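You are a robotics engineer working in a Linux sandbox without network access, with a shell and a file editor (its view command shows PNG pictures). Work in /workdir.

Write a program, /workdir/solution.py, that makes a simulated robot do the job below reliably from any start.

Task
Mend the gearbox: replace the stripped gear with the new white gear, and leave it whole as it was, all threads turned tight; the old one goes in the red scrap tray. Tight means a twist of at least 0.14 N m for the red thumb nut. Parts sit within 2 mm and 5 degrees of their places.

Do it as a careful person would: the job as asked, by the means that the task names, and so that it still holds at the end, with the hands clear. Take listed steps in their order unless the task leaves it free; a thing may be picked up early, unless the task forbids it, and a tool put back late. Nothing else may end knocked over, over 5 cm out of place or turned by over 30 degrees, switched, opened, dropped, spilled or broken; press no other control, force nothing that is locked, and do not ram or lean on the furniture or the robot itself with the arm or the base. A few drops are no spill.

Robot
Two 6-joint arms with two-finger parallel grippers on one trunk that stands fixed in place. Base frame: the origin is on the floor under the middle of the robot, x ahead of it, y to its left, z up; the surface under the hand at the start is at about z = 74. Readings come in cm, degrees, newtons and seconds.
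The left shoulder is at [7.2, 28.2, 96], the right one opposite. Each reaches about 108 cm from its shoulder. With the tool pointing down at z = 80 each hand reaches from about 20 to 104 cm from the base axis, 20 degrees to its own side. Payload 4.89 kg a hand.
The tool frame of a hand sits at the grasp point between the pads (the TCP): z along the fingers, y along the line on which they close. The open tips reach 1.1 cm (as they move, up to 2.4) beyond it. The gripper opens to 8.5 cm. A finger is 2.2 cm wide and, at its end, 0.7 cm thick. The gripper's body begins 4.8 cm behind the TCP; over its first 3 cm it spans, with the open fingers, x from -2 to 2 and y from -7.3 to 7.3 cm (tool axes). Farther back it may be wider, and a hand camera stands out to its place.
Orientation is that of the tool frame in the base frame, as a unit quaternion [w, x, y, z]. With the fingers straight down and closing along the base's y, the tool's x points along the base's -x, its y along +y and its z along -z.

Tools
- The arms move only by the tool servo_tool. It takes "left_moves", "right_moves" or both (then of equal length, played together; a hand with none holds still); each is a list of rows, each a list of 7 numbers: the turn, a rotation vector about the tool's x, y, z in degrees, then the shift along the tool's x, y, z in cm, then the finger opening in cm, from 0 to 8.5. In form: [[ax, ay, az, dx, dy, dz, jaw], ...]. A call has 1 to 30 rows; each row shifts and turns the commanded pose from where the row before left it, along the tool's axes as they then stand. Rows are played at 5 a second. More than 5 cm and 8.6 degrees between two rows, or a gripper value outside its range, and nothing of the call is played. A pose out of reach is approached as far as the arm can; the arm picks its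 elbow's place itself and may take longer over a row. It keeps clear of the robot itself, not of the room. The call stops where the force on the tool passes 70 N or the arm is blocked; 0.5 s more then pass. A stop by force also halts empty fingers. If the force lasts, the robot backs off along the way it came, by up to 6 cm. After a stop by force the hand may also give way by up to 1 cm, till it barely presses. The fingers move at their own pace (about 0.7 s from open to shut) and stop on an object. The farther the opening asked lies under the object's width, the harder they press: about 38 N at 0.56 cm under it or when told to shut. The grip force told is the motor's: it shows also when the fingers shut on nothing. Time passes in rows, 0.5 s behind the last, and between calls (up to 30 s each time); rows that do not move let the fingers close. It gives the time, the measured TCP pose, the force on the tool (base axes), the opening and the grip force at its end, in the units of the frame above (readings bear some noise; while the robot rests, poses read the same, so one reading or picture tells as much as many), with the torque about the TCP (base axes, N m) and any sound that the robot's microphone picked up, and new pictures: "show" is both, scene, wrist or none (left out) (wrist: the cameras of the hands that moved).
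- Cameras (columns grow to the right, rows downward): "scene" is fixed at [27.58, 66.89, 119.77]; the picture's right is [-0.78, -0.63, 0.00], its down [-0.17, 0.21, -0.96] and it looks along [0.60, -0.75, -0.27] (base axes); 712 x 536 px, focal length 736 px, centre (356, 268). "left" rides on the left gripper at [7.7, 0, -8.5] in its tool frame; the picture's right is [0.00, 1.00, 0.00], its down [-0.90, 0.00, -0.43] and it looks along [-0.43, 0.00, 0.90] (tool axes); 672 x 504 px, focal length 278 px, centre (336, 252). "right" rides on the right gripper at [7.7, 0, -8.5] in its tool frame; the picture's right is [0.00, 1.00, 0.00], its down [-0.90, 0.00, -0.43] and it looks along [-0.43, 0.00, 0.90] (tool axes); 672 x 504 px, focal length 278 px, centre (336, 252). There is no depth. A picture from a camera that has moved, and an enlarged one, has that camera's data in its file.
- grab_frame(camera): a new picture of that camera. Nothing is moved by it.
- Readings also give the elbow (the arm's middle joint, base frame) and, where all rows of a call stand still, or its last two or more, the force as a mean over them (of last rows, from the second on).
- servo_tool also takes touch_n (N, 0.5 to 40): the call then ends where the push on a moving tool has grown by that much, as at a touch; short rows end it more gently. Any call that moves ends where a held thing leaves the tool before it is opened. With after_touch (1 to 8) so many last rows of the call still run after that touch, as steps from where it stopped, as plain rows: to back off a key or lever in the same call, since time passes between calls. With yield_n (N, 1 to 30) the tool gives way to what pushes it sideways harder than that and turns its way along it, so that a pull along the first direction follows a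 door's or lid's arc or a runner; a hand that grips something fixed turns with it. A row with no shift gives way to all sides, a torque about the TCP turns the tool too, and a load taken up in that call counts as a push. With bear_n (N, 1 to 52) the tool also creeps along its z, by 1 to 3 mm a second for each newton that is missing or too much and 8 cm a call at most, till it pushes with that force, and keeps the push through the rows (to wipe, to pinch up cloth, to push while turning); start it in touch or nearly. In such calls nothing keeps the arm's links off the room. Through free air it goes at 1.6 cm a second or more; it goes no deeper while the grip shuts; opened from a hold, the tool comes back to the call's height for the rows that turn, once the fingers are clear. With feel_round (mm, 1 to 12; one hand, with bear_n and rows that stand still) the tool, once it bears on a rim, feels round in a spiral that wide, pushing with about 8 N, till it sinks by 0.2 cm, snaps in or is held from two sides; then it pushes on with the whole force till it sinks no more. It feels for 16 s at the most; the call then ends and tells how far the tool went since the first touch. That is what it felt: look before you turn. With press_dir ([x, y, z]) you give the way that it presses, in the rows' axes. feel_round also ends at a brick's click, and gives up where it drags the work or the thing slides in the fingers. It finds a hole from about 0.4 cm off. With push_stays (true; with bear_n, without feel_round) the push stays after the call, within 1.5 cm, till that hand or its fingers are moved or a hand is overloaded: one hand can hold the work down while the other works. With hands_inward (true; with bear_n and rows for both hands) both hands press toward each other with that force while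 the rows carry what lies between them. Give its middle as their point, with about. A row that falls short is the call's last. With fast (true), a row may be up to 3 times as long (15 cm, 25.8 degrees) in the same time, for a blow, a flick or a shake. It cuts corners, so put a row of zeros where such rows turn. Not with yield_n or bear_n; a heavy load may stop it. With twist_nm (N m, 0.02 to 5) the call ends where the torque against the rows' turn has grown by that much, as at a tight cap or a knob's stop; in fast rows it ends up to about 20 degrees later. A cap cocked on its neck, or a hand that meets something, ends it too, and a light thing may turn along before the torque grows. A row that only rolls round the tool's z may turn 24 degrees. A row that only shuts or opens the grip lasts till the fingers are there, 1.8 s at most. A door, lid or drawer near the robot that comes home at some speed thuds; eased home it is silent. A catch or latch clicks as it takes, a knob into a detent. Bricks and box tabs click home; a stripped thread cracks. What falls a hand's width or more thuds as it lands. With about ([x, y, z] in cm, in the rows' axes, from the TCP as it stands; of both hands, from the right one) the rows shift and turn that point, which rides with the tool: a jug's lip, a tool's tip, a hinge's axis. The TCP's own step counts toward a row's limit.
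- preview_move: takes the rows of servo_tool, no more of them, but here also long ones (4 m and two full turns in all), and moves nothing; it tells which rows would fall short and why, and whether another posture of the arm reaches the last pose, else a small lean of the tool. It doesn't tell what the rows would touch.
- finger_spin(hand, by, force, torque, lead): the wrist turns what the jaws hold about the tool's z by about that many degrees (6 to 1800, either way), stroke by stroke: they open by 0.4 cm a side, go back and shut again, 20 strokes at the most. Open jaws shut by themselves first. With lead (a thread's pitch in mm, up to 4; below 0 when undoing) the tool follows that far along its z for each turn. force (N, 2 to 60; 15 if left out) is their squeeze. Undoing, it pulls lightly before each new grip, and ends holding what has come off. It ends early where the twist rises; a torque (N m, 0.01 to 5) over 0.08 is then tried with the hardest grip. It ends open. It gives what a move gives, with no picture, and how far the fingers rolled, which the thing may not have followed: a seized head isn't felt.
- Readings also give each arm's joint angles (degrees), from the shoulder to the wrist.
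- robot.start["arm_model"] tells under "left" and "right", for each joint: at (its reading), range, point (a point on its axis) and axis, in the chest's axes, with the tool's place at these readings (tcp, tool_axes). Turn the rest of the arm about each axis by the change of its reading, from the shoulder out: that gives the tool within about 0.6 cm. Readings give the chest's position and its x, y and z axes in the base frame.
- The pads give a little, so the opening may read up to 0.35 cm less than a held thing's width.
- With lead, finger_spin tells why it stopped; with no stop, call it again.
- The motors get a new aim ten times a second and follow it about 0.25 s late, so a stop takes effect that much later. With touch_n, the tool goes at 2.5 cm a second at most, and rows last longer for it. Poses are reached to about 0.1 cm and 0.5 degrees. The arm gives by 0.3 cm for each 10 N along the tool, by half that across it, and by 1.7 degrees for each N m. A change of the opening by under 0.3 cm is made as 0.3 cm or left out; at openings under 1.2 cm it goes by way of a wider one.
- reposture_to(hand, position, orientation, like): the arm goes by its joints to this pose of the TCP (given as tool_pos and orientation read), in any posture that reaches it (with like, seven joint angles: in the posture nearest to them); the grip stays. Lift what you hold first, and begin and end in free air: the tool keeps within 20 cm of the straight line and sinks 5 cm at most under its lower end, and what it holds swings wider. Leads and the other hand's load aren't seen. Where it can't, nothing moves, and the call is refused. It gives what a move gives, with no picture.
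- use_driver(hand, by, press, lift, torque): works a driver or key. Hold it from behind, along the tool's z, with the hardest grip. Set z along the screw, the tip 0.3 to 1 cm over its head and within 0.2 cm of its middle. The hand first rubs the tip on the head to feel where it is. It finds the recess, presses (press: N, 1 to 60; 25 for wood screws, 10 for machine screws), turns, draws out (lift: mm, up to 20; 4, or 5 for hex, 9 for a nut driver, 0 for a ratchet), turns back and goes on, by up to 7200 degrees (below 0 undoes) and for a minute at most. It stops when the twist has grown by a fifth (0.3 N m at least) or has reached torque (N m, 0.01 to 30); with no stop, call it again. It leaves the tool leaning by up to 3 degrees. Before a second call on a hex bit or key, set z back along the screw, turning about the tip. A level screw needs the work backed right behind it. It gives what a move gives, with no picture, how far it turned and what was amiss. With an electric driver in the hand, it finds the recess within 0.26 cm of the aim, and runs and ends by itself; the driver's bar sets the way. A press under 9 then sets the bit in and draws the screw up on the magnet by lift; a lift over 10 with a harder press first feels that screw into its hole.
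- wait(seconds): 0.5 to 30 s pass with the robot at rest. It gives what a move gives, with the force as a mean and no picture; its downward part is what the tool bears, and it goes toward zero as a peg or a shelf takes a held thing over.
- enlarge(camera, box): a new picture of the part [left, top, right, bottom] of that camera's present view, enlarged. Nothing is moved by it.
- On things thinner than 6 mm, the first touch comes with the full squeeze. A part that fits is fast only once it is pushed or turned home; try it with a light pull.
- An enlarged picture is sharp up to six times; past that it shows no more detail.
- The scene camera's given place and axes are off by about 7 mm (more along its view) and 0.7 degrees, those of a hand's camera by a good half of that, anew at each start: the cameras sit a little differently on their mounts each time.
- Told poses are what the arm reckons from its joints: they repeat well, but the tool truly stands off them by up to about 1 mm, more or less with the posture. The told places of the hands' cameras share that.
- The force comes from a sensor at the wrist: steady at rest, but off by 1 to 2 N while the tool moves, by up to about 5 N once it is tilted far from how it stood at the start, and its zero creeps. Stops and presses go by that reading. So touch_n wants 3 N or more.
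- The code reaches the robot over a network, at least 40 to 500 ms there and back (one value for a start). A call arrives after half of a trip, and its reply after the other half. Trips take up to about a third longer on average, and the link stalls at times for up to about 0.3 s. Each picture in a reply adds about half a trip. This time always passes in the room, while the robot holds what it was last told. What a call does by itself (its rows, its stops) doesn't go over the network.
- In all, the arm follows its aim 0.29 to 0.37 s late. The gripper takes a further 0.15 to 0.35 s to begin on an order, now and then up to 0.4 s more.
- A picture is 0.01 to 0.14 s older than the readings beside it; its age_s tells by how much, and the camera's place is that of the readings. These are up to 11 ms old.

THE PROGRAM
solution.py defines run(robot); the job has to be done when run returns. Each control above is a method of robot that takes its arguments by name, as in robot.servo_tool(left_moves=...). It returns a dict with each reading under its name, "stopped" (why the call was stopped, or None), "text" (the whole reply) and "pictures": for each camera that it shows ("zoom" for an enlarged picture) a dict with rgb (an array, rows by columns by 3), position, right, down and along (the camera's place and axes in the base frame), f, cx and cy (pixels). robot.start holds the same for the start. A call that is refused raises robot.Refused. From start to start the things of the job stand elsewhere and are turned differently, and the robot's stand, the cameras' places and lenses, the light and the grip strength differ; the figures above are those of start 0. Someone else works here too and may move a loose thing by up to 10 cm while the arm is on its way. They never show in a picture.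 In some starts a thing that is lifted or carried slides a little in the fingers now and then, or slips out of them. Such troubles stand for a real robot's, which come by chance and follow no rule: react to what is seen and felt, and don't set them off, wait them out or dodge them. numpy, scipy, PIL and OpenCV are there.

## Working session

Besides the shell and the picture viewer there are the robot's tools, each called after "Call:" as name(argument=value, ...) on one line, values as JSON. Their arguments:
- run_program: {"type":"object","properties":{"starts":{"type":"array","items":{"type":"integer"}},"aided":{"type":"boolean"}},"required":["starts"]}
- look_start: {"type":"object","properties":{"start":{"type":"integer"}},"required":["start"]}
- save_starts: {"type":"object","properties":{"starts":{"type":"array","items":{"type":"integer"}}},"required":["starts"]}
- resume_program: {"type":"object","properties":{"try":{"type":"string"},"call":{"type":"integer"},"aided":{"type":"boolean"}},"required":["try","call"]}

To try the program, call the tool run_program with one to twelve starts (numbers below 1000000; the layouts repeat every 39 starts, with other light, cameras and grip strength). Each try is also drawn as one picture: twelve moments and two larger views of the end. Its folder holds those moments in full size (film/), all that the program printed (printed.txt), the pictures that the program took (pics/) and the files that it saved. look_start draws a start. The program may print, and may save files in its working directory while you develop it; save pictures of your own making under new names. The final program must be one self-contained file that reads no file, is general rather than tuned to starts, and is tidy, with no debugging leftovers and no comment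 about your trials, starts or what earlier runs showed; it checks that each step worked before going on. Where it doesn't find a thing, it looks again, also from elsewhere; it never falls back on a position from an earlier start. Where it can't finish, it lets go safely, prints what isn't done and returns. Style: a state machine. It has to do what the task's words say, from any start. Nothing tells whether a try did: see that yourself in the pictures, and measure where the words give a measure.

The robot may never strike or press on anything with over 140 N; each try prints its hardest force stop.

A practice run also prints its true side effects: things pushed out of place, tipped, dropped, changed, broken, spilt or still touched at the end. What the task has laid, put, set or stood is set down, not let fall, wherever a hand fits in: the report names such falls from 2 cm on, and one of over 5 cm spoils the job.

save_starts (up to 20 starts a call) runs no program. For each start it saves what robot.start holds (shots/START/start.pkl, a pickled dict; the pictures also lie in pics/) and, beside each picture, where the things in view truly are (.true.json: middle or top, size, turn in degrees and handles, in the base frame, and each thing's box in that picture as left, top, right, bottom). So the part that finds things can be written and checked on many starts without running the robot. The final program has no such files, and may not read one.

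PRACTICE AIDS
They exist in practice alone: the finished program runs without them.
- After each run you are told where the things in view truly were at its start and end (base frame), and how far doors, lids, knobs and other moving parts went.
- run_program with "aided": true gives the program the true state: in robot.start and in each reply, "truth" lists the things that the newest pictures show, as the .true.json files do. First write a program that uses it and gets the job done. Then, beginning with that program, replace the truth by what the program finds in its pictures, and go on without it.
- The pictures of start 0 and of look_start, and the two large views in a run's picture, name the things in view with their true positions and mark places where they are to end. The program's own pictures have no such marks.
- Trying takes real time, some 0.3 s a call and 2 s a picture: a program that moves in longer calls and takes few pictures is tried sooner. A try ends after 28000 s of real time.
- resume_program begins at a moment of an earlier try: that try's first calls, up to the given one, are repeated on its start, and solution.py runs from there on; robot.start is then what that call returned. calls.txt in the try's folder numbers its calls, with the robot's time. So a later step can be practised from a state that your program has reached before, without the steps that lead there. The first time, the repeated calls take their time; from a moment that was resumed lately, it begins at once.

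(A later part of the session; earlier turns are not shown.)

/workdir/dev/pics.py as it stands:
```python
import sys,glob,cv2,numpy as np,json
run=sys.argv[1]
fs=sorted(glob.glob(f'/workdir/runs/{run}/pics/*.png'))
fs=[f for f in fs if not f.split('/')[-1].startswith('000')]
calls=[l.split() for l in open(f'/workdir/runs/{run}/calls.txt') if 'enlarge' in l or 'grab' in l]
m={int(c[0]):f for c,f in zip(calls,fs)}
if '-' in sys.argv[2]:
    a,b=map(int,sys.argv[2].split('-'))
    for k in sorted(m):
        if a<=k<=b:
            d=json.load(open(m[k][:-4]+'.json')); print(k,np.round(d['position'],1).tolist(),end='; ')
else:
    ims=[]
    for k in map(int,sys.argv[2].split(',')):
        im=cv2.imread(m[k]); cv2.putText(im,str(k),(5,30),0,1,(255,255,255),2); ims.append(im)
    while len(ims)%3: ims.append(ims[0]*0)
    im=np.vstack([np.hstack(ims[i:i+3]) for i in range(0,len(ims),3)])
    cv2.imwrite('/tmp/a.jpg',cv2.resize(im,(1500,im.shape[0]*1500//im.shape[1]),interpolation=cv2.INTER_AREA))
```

Call:
run_program(starts=[26,27,28,29,30,31,32,33,34,35,36,37])

```text
start 26: the program ran to its end; ended at 1017 s after 412 calls; force stops 0; side effects: none; picture: runs/022_start26/film.png
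truly, at the start (base frame, cm): gearbox cover middle [75.5, 3.9, 84.2], turned -90.0 degrees; white gear middle [65.4, -19.8, 75.7], turned -71.0 degrees; green gear middle [75.5, 3.0, 82.2], turned -90.0 degrees; yellow output gear middle [75.5, -0.3, 84.1], turned -90.0 degrees; red thumb nut middle [75.5, 12.0, 84.6], turned -90.0 degrees; red thumb nut middle [75.5, -4.2, 84.6], turned -90.0 degrees; stripped gear middle [75.5, 6.4, 81.3], turned -90.0 degrees; red scrap tray top [82.5, -17.5, 75.6], turned -90.0 degrees; gearbox bed middle [75.5, 3.9, 80.2], turned -90.0 degrees; red scrap tray middle [82.5, -17.5, 76.3], turned -90.0 degrees; red shop rag middle [74.7, -46.4, 75.9], its own corners [[72.0, -46.1, 74.1], [67.8, -42.6, 77.1], [68.8, -48.9, 77.4], [84.9, -54.3, 74.1]], 26% lying open; gearbox board middle [82.5, 4.0, 75.1], turned -90.0 degrees
truly, at the end (base frame, cm): gearbox cover middle [75.5, 3.9, 84.2], turned -90.0 degrees; white gear middle [75.5, 6.3, 81.3], turned -66.0 degrees; green gear middle [75.5, 3.0, 82.2], turned 92.0 degrees; yellow output gear middle [75.5, -0.4, 84.1], turned -100.0 degrees; red thumb nut middle [75.5, 12.0, 84.6], turned -105.0 degrees; red thumb nut middle [75.5, -4.2, 84.6], turned -77.0 degrees; stripped gear middle [82.5, -17.5, 76.4], turned -90.0 degrees; red scrap tray top [82.5, -17.5, 75.6], turned -90.0 degrees
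The thumb nut at the motor end is tight at 0.27 N m.
The thumb nut at the output end is tight at 0.25 N m.
The gearbox is mended, and the stripped gear lies in the scrap tray.

start 27: the program ran to its end; ended at 962 s after 412 calls; force stops 0; side effects: none; picture: runs/022_start27/film.png
truly, at the start (base frame, cm): gearbox cover middle [80.5, -6.1, 84.2], turned -90.0 degrees; white gear middle [71.0, -21.9, 75.9], turned -162.0 degrees; green gear middle [80.5, -7.0, 82.2], turned -90.0 degrees; yellow output gear middle [80.5, -10.3, 84.1], turned -90.0 degrees; red thumb nut middle [80.5, 2.0, 84.6], turned -90.0 degrees; red thumb nut middle [80.5, -14.2, 84.6], turned -90.0 degrees; stripped gear middle [80.5, -3.6, 81.3], turned -90.0 degrees; red scrap tray top [87.5, -27.5, 75.6], turned -90.0 degrees
truly, at the end (base frame, cm): gearbox cover middle [80.5, -6.1, 84.2], turned -90.0 degrees; white gear middle [80.5, -3.7, 81.3], turned -168.0 degrees; green gear middle [80.5, -7.0, 82.2], turned 86.0 degrees; yellow output gear middle [80.5, -10.3, 84.1], turned -90.0 degrees; red thumb nut middle [80.5, 2.0, 84.6], turned -19.0 degrees; red thumb nut middle [80.5, -14.2, 84.6], turned -54.0 degrees; stripped gear middle [87.4, -27.6, 76.4], turned -90.0 degrees; red scrap tray top [87.5, -27.5, 75.6], turned -90.0 degrees
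approach: the yellow gear was not seen where it had been
The thumb nut at the motor end is tight at 0.26 N m.
The thumb nut at the output end is tight at 0.28 N m.
The gearbox is mended, and the stripped gear lies in the scrap tray.

start 28: the program ran to its end; ended at 1019 s after 417 calls; force stops 0; side effects: none; picture: runs/022_start28/film.png
truly, at the start (base frame, cm): gearbox cover middle [80.5, 3.9, 84.2], turned -90.0 degrees; white gear middle [70.3, -12.8, 75.7], turned -155.0 degrees; green gear middle [80.5, 3.0, 82.2], turned -90.0 degrees; yellow output gear middle [80.5, -0.3, 84.1], turned -90.0 degrees; red thumb nut middle [80.5, 12.0, 84.6], turned -90.0 degrees; red thumb nut middle [80.5, -4.2, 84.6], turned -90.0 degrees; stripped gear middle [80.5, 6.4, 81.3], turned -90.0 degrees; red scrap tray top [87.5, -17.5, 75.6], turned -90.0 degrees; gearbox bed middle [80.5, 3.9, 80.2], turned -90.0 degrees
truly, at the end (base frame, cm): gearbox cover middle [80.6, 3.8, 84.2], turned -90.0 degrees; white gear middle [80.5, 6.3, 81.3], turned -159.0 degrees; green gear middle [80.5, 3.0, 82.2], turned -100.0 degrees; yellow output gear middle [80.5, -0.3, 84.1], turned -88.0 degrees; red thumb nut middle [80.5, 12.0, 84.6], turned -115.0 degrees; red thumb nut middle [80.5, -4.2, 84.6], turned -170.0 degrees; stripped gear middle [87.4, -17.4, 76.4], turned -90.0 degrees; red scrap tray top [87.5, -17.5, 75.6], turned -90.0 degrees
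The thumb nut at the motor end is tight at 0.29 N m.
The thumb nut at the output end is tight at 0.26 N m.
The gearbox is mended, and the stripped gear lies in the scrap tray.

start 29: the program ran to its end; ended at 957 s after 407 calls; force stops 0; side effects: none; picture: runs/022_start29/film.png
truly, at the start (base frame, cm): gearbox cover middle [75.5, -1.1, 84.2], turned -90.0 degrees; white gear middle [72.5, -26.5, 76.0], turned -34.0 degrees; green gear middle [75.5, -2.0, 82.2], turned -90.0 degrees; yellow output gear middle [75.5, -5.3, 84.1], turned -90.0 degrees; red thumb nut middle [75.5, 7.0, 84.6], turned -90.0 degrees; red thumb nut middle [75.5, -9.2, 84.6], turned -90.0 degrees; stripped gear middle [75.5, 1.4, 81.3], turned -90.0 degrees; red scrap tray top [82.5, -22.5, 75.6], turned -90.0 degrees; red scrap tray middle [82.5, -22.5, 76.3], turned -90.0 degrees; gearbox bed middle [75.5, -1.1, 80.2], turned -90.0 degrees; red shop rag middle [74.7, -51.4, 75.9], its own corners [[72.0, -51.1, 74.1], [67.8, -47.6, 77.1], [68.8, -53.9, 77.4], [84.9, -59.3, 74.1]], 26% lying open; gearbox board middle [82.5, -1.0, 75.1], turned -90.0 degrees
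truly, at the end (base frame, cm): gearbox cover middle [75.5, -1.1, 84.2], turned -90.0 degrees; white gear middle [75.5, 1.3, 81.3], turned -32.0 degrees; green gear middle [75.5, -2.0, 82.2], turned 90.0 degrees; yellow output gear middle [75.5, -5.3, 84.1], turned -89.0 degrees; red thumb nut middle [75.5, 7.0, 84.6], turned -21.0 degrees; red thumb nut middle [75.5, -9.2, 84.6], turned 130.0 degrees; stripped gear middle [82.5, -22.4, 76.4], turned -89.0 degrees; red scrap tray top [82.5, -22.5, 75.6], turned -90.0 degrees
The thumb nut at the motor end is tight at 0.26 N m.
The thumb nut at the output end is tight at 0.26 N m.
The gearbox is mended, and the stripped gear lies in the scrap tray.

start 30: the program ran to its end; ended at 1101 s after 467 calls; force stops 0; side effects: none; picture: runs/022_start30/film.png
truly, at the start (base frame, cm): gearbox cover middle [85.5, 3.9, 84.2], turned -90.0 degrees; white gear middle [77.4, -17.7, 76.0], turned 160.0 degrees; green gear middle [85.5, 3.0, 82.2], turned -90.0 degrees; yellow output gear middle [85.5, -0.3, 84.1], turned -90.0 degrees; red thumb nut middle [85.5, 12.0, 84.6], turned -90.0 degrees; red thumb nut middle [85.5, -4.2, 84.6], turned -90.0 degrees; stripped gear middle [85.5, 6.4, 81.3], turned -90.0 degrees; red scrap tray top [95.5, -2.4, 75.6], turned -1.0 degrees; gearbox bed middle [85.5, 3.9, 80.2], turned -90.0 degrees; gearbox board middle [92.5, 4.0, 75.1], turned -90.0 degrees
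truly, at the end (base frame, cm): gearbox cover middle [85.5, 3.9, 84.2], turned -91.0 degrees; white gear middle [85.5, 6.4, 81.3], turned 9.0 degrees; green gear middle [85.5, 3.1, 82.2], turned 74.0 degrees; yellow output gear middle [85.5, -0.3, 84.1], turned -94.0 degrees; red thumb nut middle [85.5, 12.0, 84.6], turned -19.0 degrees; red thumb nut middle [85.5, -4.2, 84.6], turned 37.0 degrees; stripped gear middle [94.6, -2.7, 76.4], turned -119.0 degrees; red scrap tray top [95.5, -2.4, 75.6], turned -1.0 degrees
grasp: the fingers did not close on the cover
The thumb nut at the motor end is tight at 0.24 N m.
The thumb nut at the output end is tight at 0.30 N m.
The gearbox is mended, and the stripped gear lies in the scrap tray.

start 31: the program ran to its end; ended at 1038 s after 449 calls; force stops 0; side effects: none; picture: runs/022_start31/film.png
truly, at the start (base frame, cm): gearbox cover middle [85.5, -1.1, 84.2], turned -90.0 degrees; white gear middle [80.5, -22.8, 76.0], turned -23.0 degrees; green gear middle [85.5, -1.9, 82.2], turned -90.0 degrees; yellow output gear middle [85.5, -5.3, 84.1], turned -90.0 degrees; red thumb nut middle [85.5, 7.0, 84.6], turned -90.0 degrees; red thumb nut middle [85.5, -9.2, 84.6], turned -90.0 degrees; stripped gear middle [85.5, 1.4, 81.3], turned -90.0 degrees; red scrap tray top [92.5, -22.5, 75.6], turned -90.0 degrees; red shop rag middle [84.8, -51.4, 75.9], its own corners [[82.1, -51.0, 74.1], [77.9, -47.6, 77.1], [78.8, -53.9, 77.4], [94.9, -59.3, 74.1]], 26% lying open; gearbox bed middle [85.5, -1.1, 80.2], turned -90.0 degrees
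truly, at the end (base frame, cm): gearbox cover middle [85.5, -1.0, 84.2], turned -90.0 degrees; white gear middle [85.5, 1.4, 81.3], turned 167.0 degrees; green gear middle [85.5, -1.9, 82.2], turned -176.0 degrees; yellow output gear middle [85.5, -5.3, 84.1], turned -91.0 degrees; red thumb nut middle [85.5, 7.0, 84.6], turned -112.0 degrees; red thumb nut middle [85.5, -9.2, 84.6], turned 46.0 degrees; stripped gear middle [92.7, -22.4, 76.4], turned -95.0 degrees; red scrap tray top [92.5, -22.5, 75.6], turned -90.0 degrees
The thumb nut at the motor end is tight at 0.25 N m.
The thumb nut at the output end is tight at 0.24 N m.
The gearbox is mended, and the stripped gear lies in the scrap tray.

start 32: the program ran to its end; ended at 1118 s after 416 calls; force stops 0; side effects: none; picture: runs/022_start32/film.png
truly, at the start (base frame, cm): gearbox cover middle [80.5, -1.1, 84.2], turned -90.0 degrees; white gear middle [78.1, -15.1, 76.0], turned -153.0 degrees; green gear middle [80.5, -2.0, 82.2], turned -90.0 degrees; yellow output gear middle [80.5, -5.3, 84.1], turned -90.0 degrees; red thumb nut middle [80.5, 7.0, 84.6], turned -90.0 degrees; red thumb nut middle [80.5, -9.2, 84.6], turned -90.0 degrees; stripped gear middle [80.5, 1.4, 81.3], turned -90.0 degrees; red scrap tray top [87.5, -22.5, 75.6], turned -90.0 degrees
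truly, at the end (base frame, cm): gearbox cover middle [80.5, -1.1, 84.2], turned -90.0 degrees; white gear middle [80.5, 1.3, 81.3], turned -156.0 degrees; green gear middle [80.5, -2.0, 82.2], turned 91.0 degrees; yellow output gear middle [80.5, -5.3, 84.1], turned -93.0 degrees; red thumb nut middle [80.5, 7.0, 84.6], turned -109.0 degrees; red thumb nut middle [80.5, -9.2, 84.6], turned 39.0 degrees; stripped gear middle [87.6, -22.5, 76.4], turned -90.0 degrees; red scrap tray top [87.5, -22.5, 75.6], turned -90.0 degrees
approach: the green gear was not seen where it had been
The thumb nut at the motor end is tight at 0.25 N m.
The thumb nut at the output end is tight at 0.24 N m.
The gearbox is mended, and the stripped gear lies in the scrap tray.

start 33: the program ran to its end; ended at 972 s after 408 calls; force stops 0; side effects: none; picture: runs/022_start33/film.png
truly, at the start (base frame, cm): gearbox cover middle [75.5, 3.9, 84.2], turned -90.0 degrees; white gear middle [63.0, -17.4, 74.8], turned -51.0 degrees; green gear middle [75.5, 3.0, 82.2], turned -90.0 degrees; yellow output gear middle [75.5, -0.3, 84.1], turned -90.0 degrees; red thumb nut middle [75.5, 12.0, 84.6], turned -90.0 degrees; red thumb nut middle [75.5, -4.2, 84.6], turned -90.0 degrees; stripped gear middle [75.5, 6.4, 81.3], turned -90.0 degrees; red scrap tray top [82.5, -17.5, 75.6], turned -90.0 degrees; red shop rag middle [74.7, -46.4, 75.9], its own corners [[72.1, -46.0, 74.1], [67.9, -42.6, 77.1], [68.8, -48.9, 77.4], [84.9, -54.3, 74.1]], 26% lying open; gearbox bed middle [75.5, 3.9, 80.2], turned -90.0 degrees; red scrap tray middle [82.5, -17.5, 76.3], turned -90.0 degrees
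truly, at the end (base frame, cm): gearbox cover middle [75.5, 3.9, 84.2], turned -90.0 degrees; white gear middle [75.5, 6.3, 81.3], turned -47.0 degrees; green gear middle [75.5, 3.0, 82.2], turned 94.0 degrees; yellow output gear middle [75.5, -0.3, 84.1], turned -93.0 degrees; red thumb nut middle [75.5, 12.0, 84.6], turned -112.0 degrees; red thumb nut middle [75.5, -4.2, 84.6], turned 101.0 degrees; stripped gear middle [82.4, -17.3, 76.4], turned -92.0 degrees; red scrap tray top [82.5, -17.5, 75.6], turned -90.0 degrees
The thumb nut at the motor end is tight at 0.30 N m.
The thumb nut at the output end is tight at 0.25 N m.
The gearbox is mended, and the stripped gear lies in the scrap tray.

start 34: the program ran to its end; ended at 962 s after 418 calls; force stops 0; side effects: none; picture: runs/022_start34/film.png
truly, at the start (base frame, cm): gearbox cover middle [80.5, 3.9, 84.2], turned -90.0 degrees; white gear middle [73.4, -14.4, 76.0], turned -34.0 degrees; green gear middle [80.5, 3.1, 82.2], turned -90.0 degrees; yellow output gear middle [80.5, -0.3, 84.1], turned -90.0 degrees; red thumb nut middle [80.5, 12.0, 84.6], turned -90.0 degrees; red thumb nut middle [80.5, -4.2, 84.6], turned -90.0 degrees; stripped gear middle [80.5, 6.4, 81.3], turned -90.0 degrees; red scrap tray top [87.5, -17.5, 75.6], turned -90.0 degrees; red shop rag middle [79.7, -46.4, 75.9], its own corners [[77.1, -46.0, 74.1], [72.9, -42.6, 77.1], [73.8, -48.9, 77.4], [89.9, -54.3, 74.1]], 26% lying open; red scrap tray middle [87.5, -17.5, 76.3], turned -90.0 degrees
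truly, at the end (base frame, cm): gearbox cover middle [80.5, 3.9, 84.2], turned -90.0 degrees; white gear middle [80.5, 6.3, 81.3], turned -33.0 degrees; green gear middle [80.5, 3.0, 82.2], turned 90.0 degrees; yellow output gear middle [80.5, -0.3, 84.1], turned -92.0 degrees; red thumb nut middle [80.5, 12.0, 84.6], turned -110.0 degrees; red thumb nut middle [80.5, -4.2, 84.6], turned -175.0 degrees; stripped gear middle [87.6, -17.2, 76.4], turned -90.0 degrees; red scrap tray top [87.5, -17.5, 75.6], turned -90.0 degrees
The thumb nut at the motor end is tight at 0.28 N m.
The thumb nut at the output end is tight at 0.28 N m.
The gearbox is mended, and the stripped gear lies in the scrap tray.

start 35: the program ran to its end; ended at 1218 s after 512 calls; force stops 0; side effects: none; picture: runs/022_start35/film.png
truly, at the start (base frame, cm): gearbox cover middle [85.5, 3.9, 84.2], turned -90.0 degrees; white gear middle [82.8, -16.0, 76.0], turned -146.0 degrees; green gear middle [85.5, 3.0, 82.2], turned -90.0 degrees; yellow output gear middle [85.5, -0.3, 84.1], turned -90.0 degrees; red thumb nut middle [85.5, 12.0, 84.6], turned -90.0 degrees; red thumb nut middle [85.5, -4.2, 84.6], turned -90.0 degrees; stripped gear middle [85.5, 6.4, 81.3], turned -90.0 degrees; red scrap tray top [92.5, -17.5, 75.6], turned -90.0 degrees
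truly, at the end (base frame, cm): gearbox cover middle [85.6, 3.9, 84.2], turned -90.0 degrees; white gear middle [85.6, 6.4, 81.3], turned 44.0 degrees; green gear middle [85.5, 3.1, 82.2], turned 83.0 degrees; yellow output gear middle [85.5, -0.3, 84.1], turned -90.0 degrees; red thumb nut middle [85.6, 12.0, 84.6], turned 103.0 degrees; red thumb nut middle [85.5, -4.2, 84.6], turned 170.0 degrees; stripped gear middle [92.4, -17.4, 76.4], turned -93.0 degrees; red scrap tray top [92.5, -17.5, 75.6], turned -90.0 degrees
insert: the thumb nut at the motor end left the fingers
The thumb nut at the motor end is tight at 0.24 N m.
The thumb nut at the output end is tight at 0.31 N m.
The gearbox is mended, and the stripped gear lies in the scrap tray.

start 36: the program ran to its end; ended at 966 s after 425 calls; force stops 0; side effects: none; picture: runs/022_start36/film.png
truly, at the start (base frame, cm): gearbox cover middle [75.5, -6.1, 84.2], turned -90.0 degrees; white gear middle [72.6, -20.6, 76.0], turned -23.0 degrees; green gear middle [75.5, -7.0, 82.2], turned -90.0 degrees; yellow output gear middle [75.5, -10.3, 84.1], turned -90.0 degrees; red thumb nut middle [75.5, 2.0, 84.6], turned -90.0 degrees; red thumb nut middle [75.5, -14.2, 84.6], turned -90.0 degrees; stripped gear middle [75.5, -3.6, 81.3], turned -90.0 degrees; red scrap tray top [82.5, -27.5, 75.6], turned -90.0 degrees; red scrap tray middle [82.5, -27.5, 76.3], turned -90.0 degrees; gearbox bed middle [75.5, -6.1, 80.2], turned -90.0 degrees; red shop rag middle [74.7, -56.4, 75.9], its own corners [[72.0, -56.1, 74.1], [67.8, -52.6, 77.1], [68.8, -58.9, 77.4], [84.9, -64.3, 74.1]], 26% lying open; gearbox board middle [82.5, -6.0, 75.1], turned -90.0 degrees
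truly, at the end (base frame, cm): gearbox cover middle [75.5, -6.0, 84.2], turned -90.0 degrees; white gear middle [75.5, -3.6, 81.3], turned -24.0 degrees; green gear middle [75.5, -6.9, 82.2], turned 88.0 degrees; yellow output gear middle [75.5, -10.3, 84.1], turned -91.0 degrees; red thumb nut middle [75.5, 2.0, 84.6], turned 157.0 degrees; red thumb nut middle [75.5, -14.2, 84.6], turned -53.0 degrees; stripped gear middle [82.3, -27.2, 76.4], turned -90.0 degrees; red scrap tray top [82.5, -27.5, 75.6], turned -90.0 degrees
grasp: the fingers did not close on the cover
The thumb nut at the motor end is tight at 0.27 N m.
The thumb nut at the output end is tight at 0.28 N m.
The gearbox is mended, and the stripped gear lies in the scrap tray.

start 37: the program ran to its end; ended at 920 s after 410 calls; force stops 0; side effects: none; picture: runs/022_start37/film.png
truly, at the start (base frame, cm): gearbox cover middle [70.5, -1.1, 84.2], turned -90.0 degrees; white gear middle [67.9, -22.3, 76.0], turned 76.0 degrees; green gear middle [70.5, -2.0, 82.2], turned -90.0 degrees; yellow output gear middle [70.5, -5.3, 84.1], turned -90.0 degrees; red thumb nut middle [70.5, 7.0, 84.6], turned -90.0 degrees; red thumb nut middle [70.5, -9.2, 84.6], turned -90.0 degrees; stripped gear middle [70.5, 1.4, 81.3], turned -90.0 degrees; red scrap tray top [77.5, -22.5, 75.6], turned -90.0 degrees; gearbox bed middle [70.5, -1.1, 80.2], turned -90.0 degrees; red scrap tray middle [77.5, -22.5, 76.3], turned -90.0 degrees; gearbox board middle [77.5, -1.0, 75.1], turned -90.0 degrees; red shop rag middle [69.7, -51.4, 75.9], its own corners [[67.0, -51.1, 74.1], [62.8, -47.6, 77.1], [63.8, -53.9, 77.4], [79.9, -59.3, 74.1]], 26% lying open
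truly, at the end (base frame, cm): gearbox cover middle [70.5, -1.0, 84.2], turned -90.0 degrees; white gear middle [70.5, 1.4, 81.3], turned 78.0 degrees; green gear middle [70.5, -1.9, 82.2], turned 93.0 degrees; yellow output gear middle [70.5, -5.3, 84.1], turned -90.0 degrees; red thumb nut middle [70.5, 7.0, 84.6], turned -19.0 degrees; red thumb nut middle [70.5, -9.2, 84.6], turned -46.0 degrees; stripped gear middle [77.4, -22.4, 76.4], turned -89.0 degrees; red scrap tray top [77.5, -22.5, 75.6], turned -90.0 degrees
The thumb nut at the motor end is tight at 0.30 N m.
The thumb nut at the output end is tight at 0.25 N m.
The gearbox is mended, and the stripped gear lies in the scrap tray.
```

```bash
cd /workdir && python - <<'EOF'
import glob,cv2,numpy as np,json
ims=[]
for s in range(26,38):
    fs=sorted(glob.glob(f'/workdir/runs/022_start{s}/pics/*.png'))
    a,b=cv2.imread(fs[-4]),cv2.imread(fs[-2])
    im=np.hstack([a[:,136:536],b[:,86:586]]); cv2.putText(im,str(s),(5,50),0,2,(255,255,255),4); ims.append(im)
im=np.vstack([np.hstack(ims[i:i+3]) for i in range(0,12,3)])
cv2.imwrite('/tmp/a.jpg',cv2.resize(im,(1600,im.shape[0]*1600//im.shape[1]),interpolation=cv2.INTER_AREA))
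EOF
echo 36; python dev/pics.py 022_start36 245-285; echo; echo 30; python dev/pics.py 022_start30 280-330; echo; cmp solution.py runs/022_start26/solution.py && echo same; cat runs/022_start35/printed.txt
```

```text
36
247 [75.6, -2.5, 99.4]; 248 [75.6, -2.5, 99.4]; 251 [51.4, 1.5, 90.1]; 256 [51.4, 1.6, 85.4]; 257 [51.4, 1.6, 85.4]; 258 [51.4, 1.6, 85.4]; 259 [51.4, 1.6, 85.4]; 262 [47.0, -6.1, 102.5]; 263 [47.0, -6.1, 102.5]; 266 [53.1, -21.7, 90.0]; 272 [53.0, -21.8, 97.8]; 274 [70.5, -13.8, 97.8]; 275 [70.5, -13.8, 97.8]; 281 [75.5, -13.8, 99.2]; 282 [75.5, -13.8, 99.2]; 285 [61.6, -5.8, 90.2]; 
30
281 [70.2, 10.6, 99.1]; 283 [80.5, 7.5, 99.1]; 284 [80.5, 7.5, 99.1]; 290 [85.6, 7.5, 99.2]; 291 [85.6, 7.5, 99.2]; 294 [61.5, 11.5, 89.9]; 299 [61.6, 11.4, 85.0]; 300 [61.6, 11.4, 85.0]; 304 [52.8, 11.8, 90.0]; 310 [52.7, 11.8, 97.8]; 312 [80.6, 11.6, 97.7]; 313 [80.6, 11.6, 97.8]; 319 [85.6, 11.5, 99.0]; 320 [85.6, 11.5, 99.0]; 323 [71.7, 19.4, 90.1]; 329 [71.7, 19.4, 97.9]; 
same
insert: the thumb nut at the motor end left the fingers
The thumb nut at the motor end is tight at 0.24 N m.
The thumb nut at the output end is tight at 0.31 N m.
The gearbox is mended, and the stripped gear lies in the scrap tray.
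```

View /tmp/a.jpg

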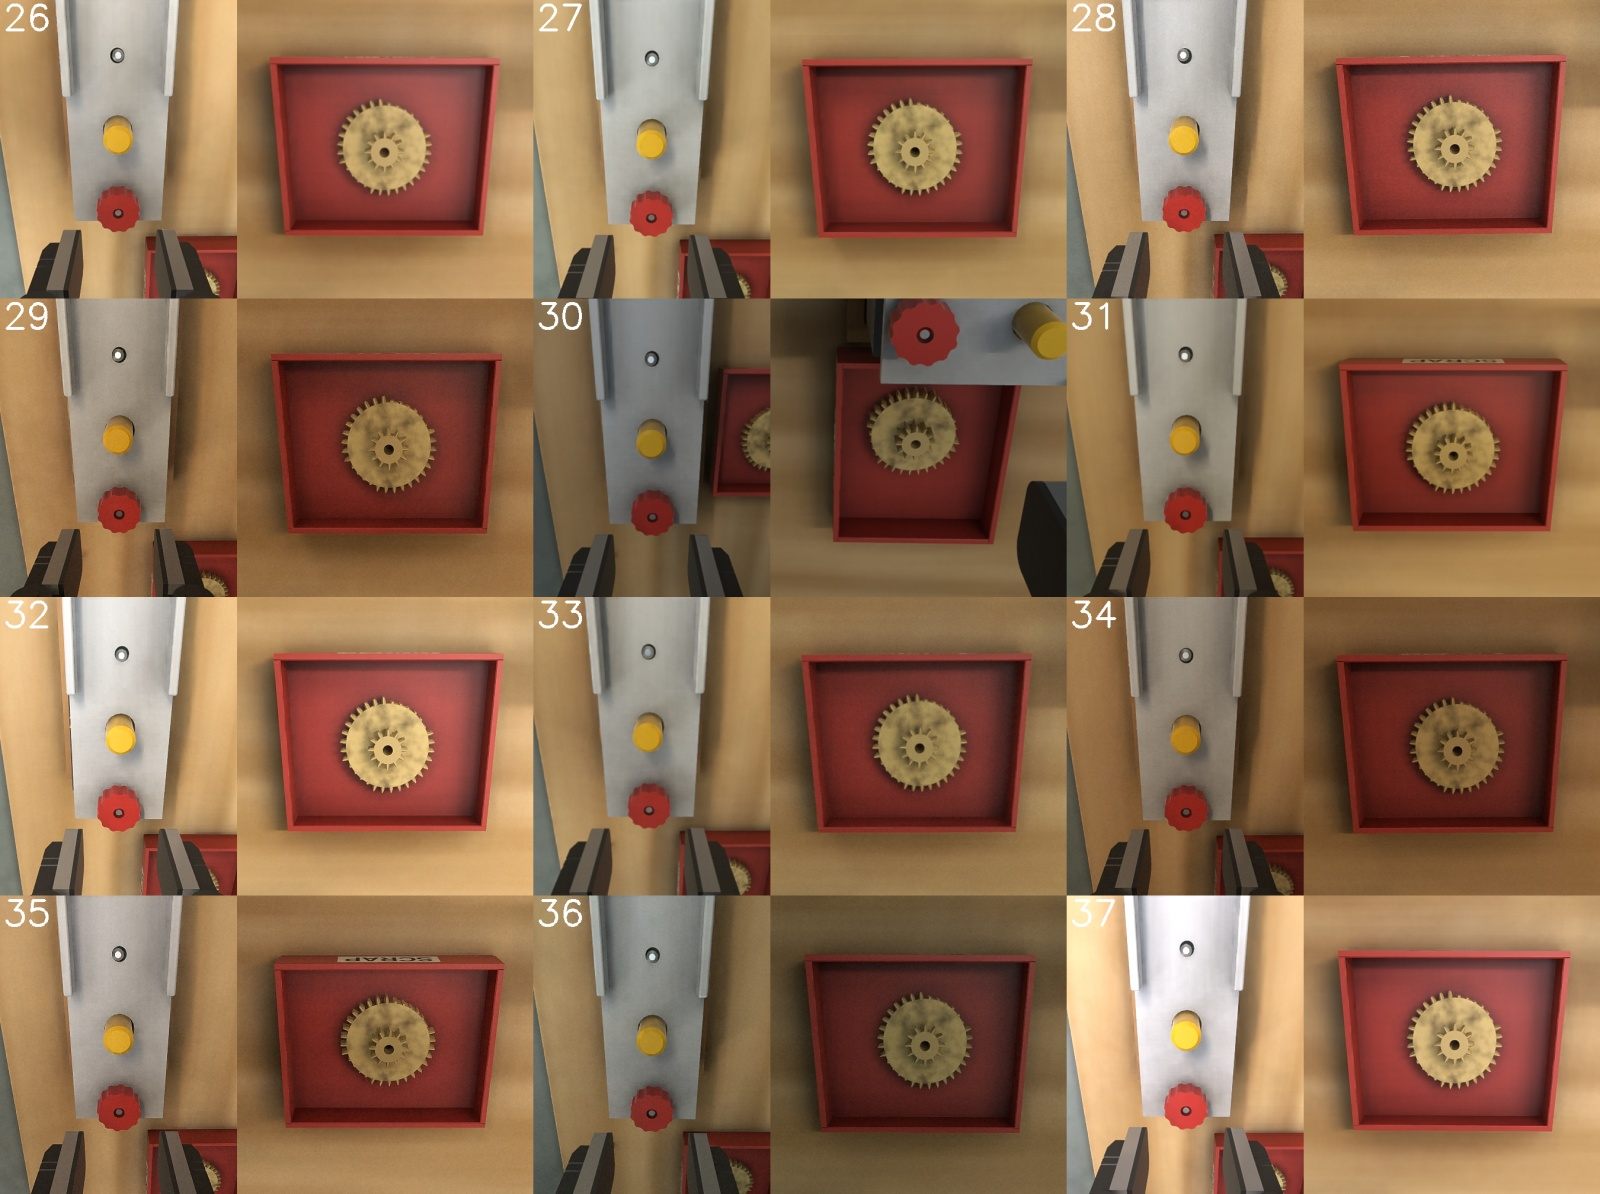

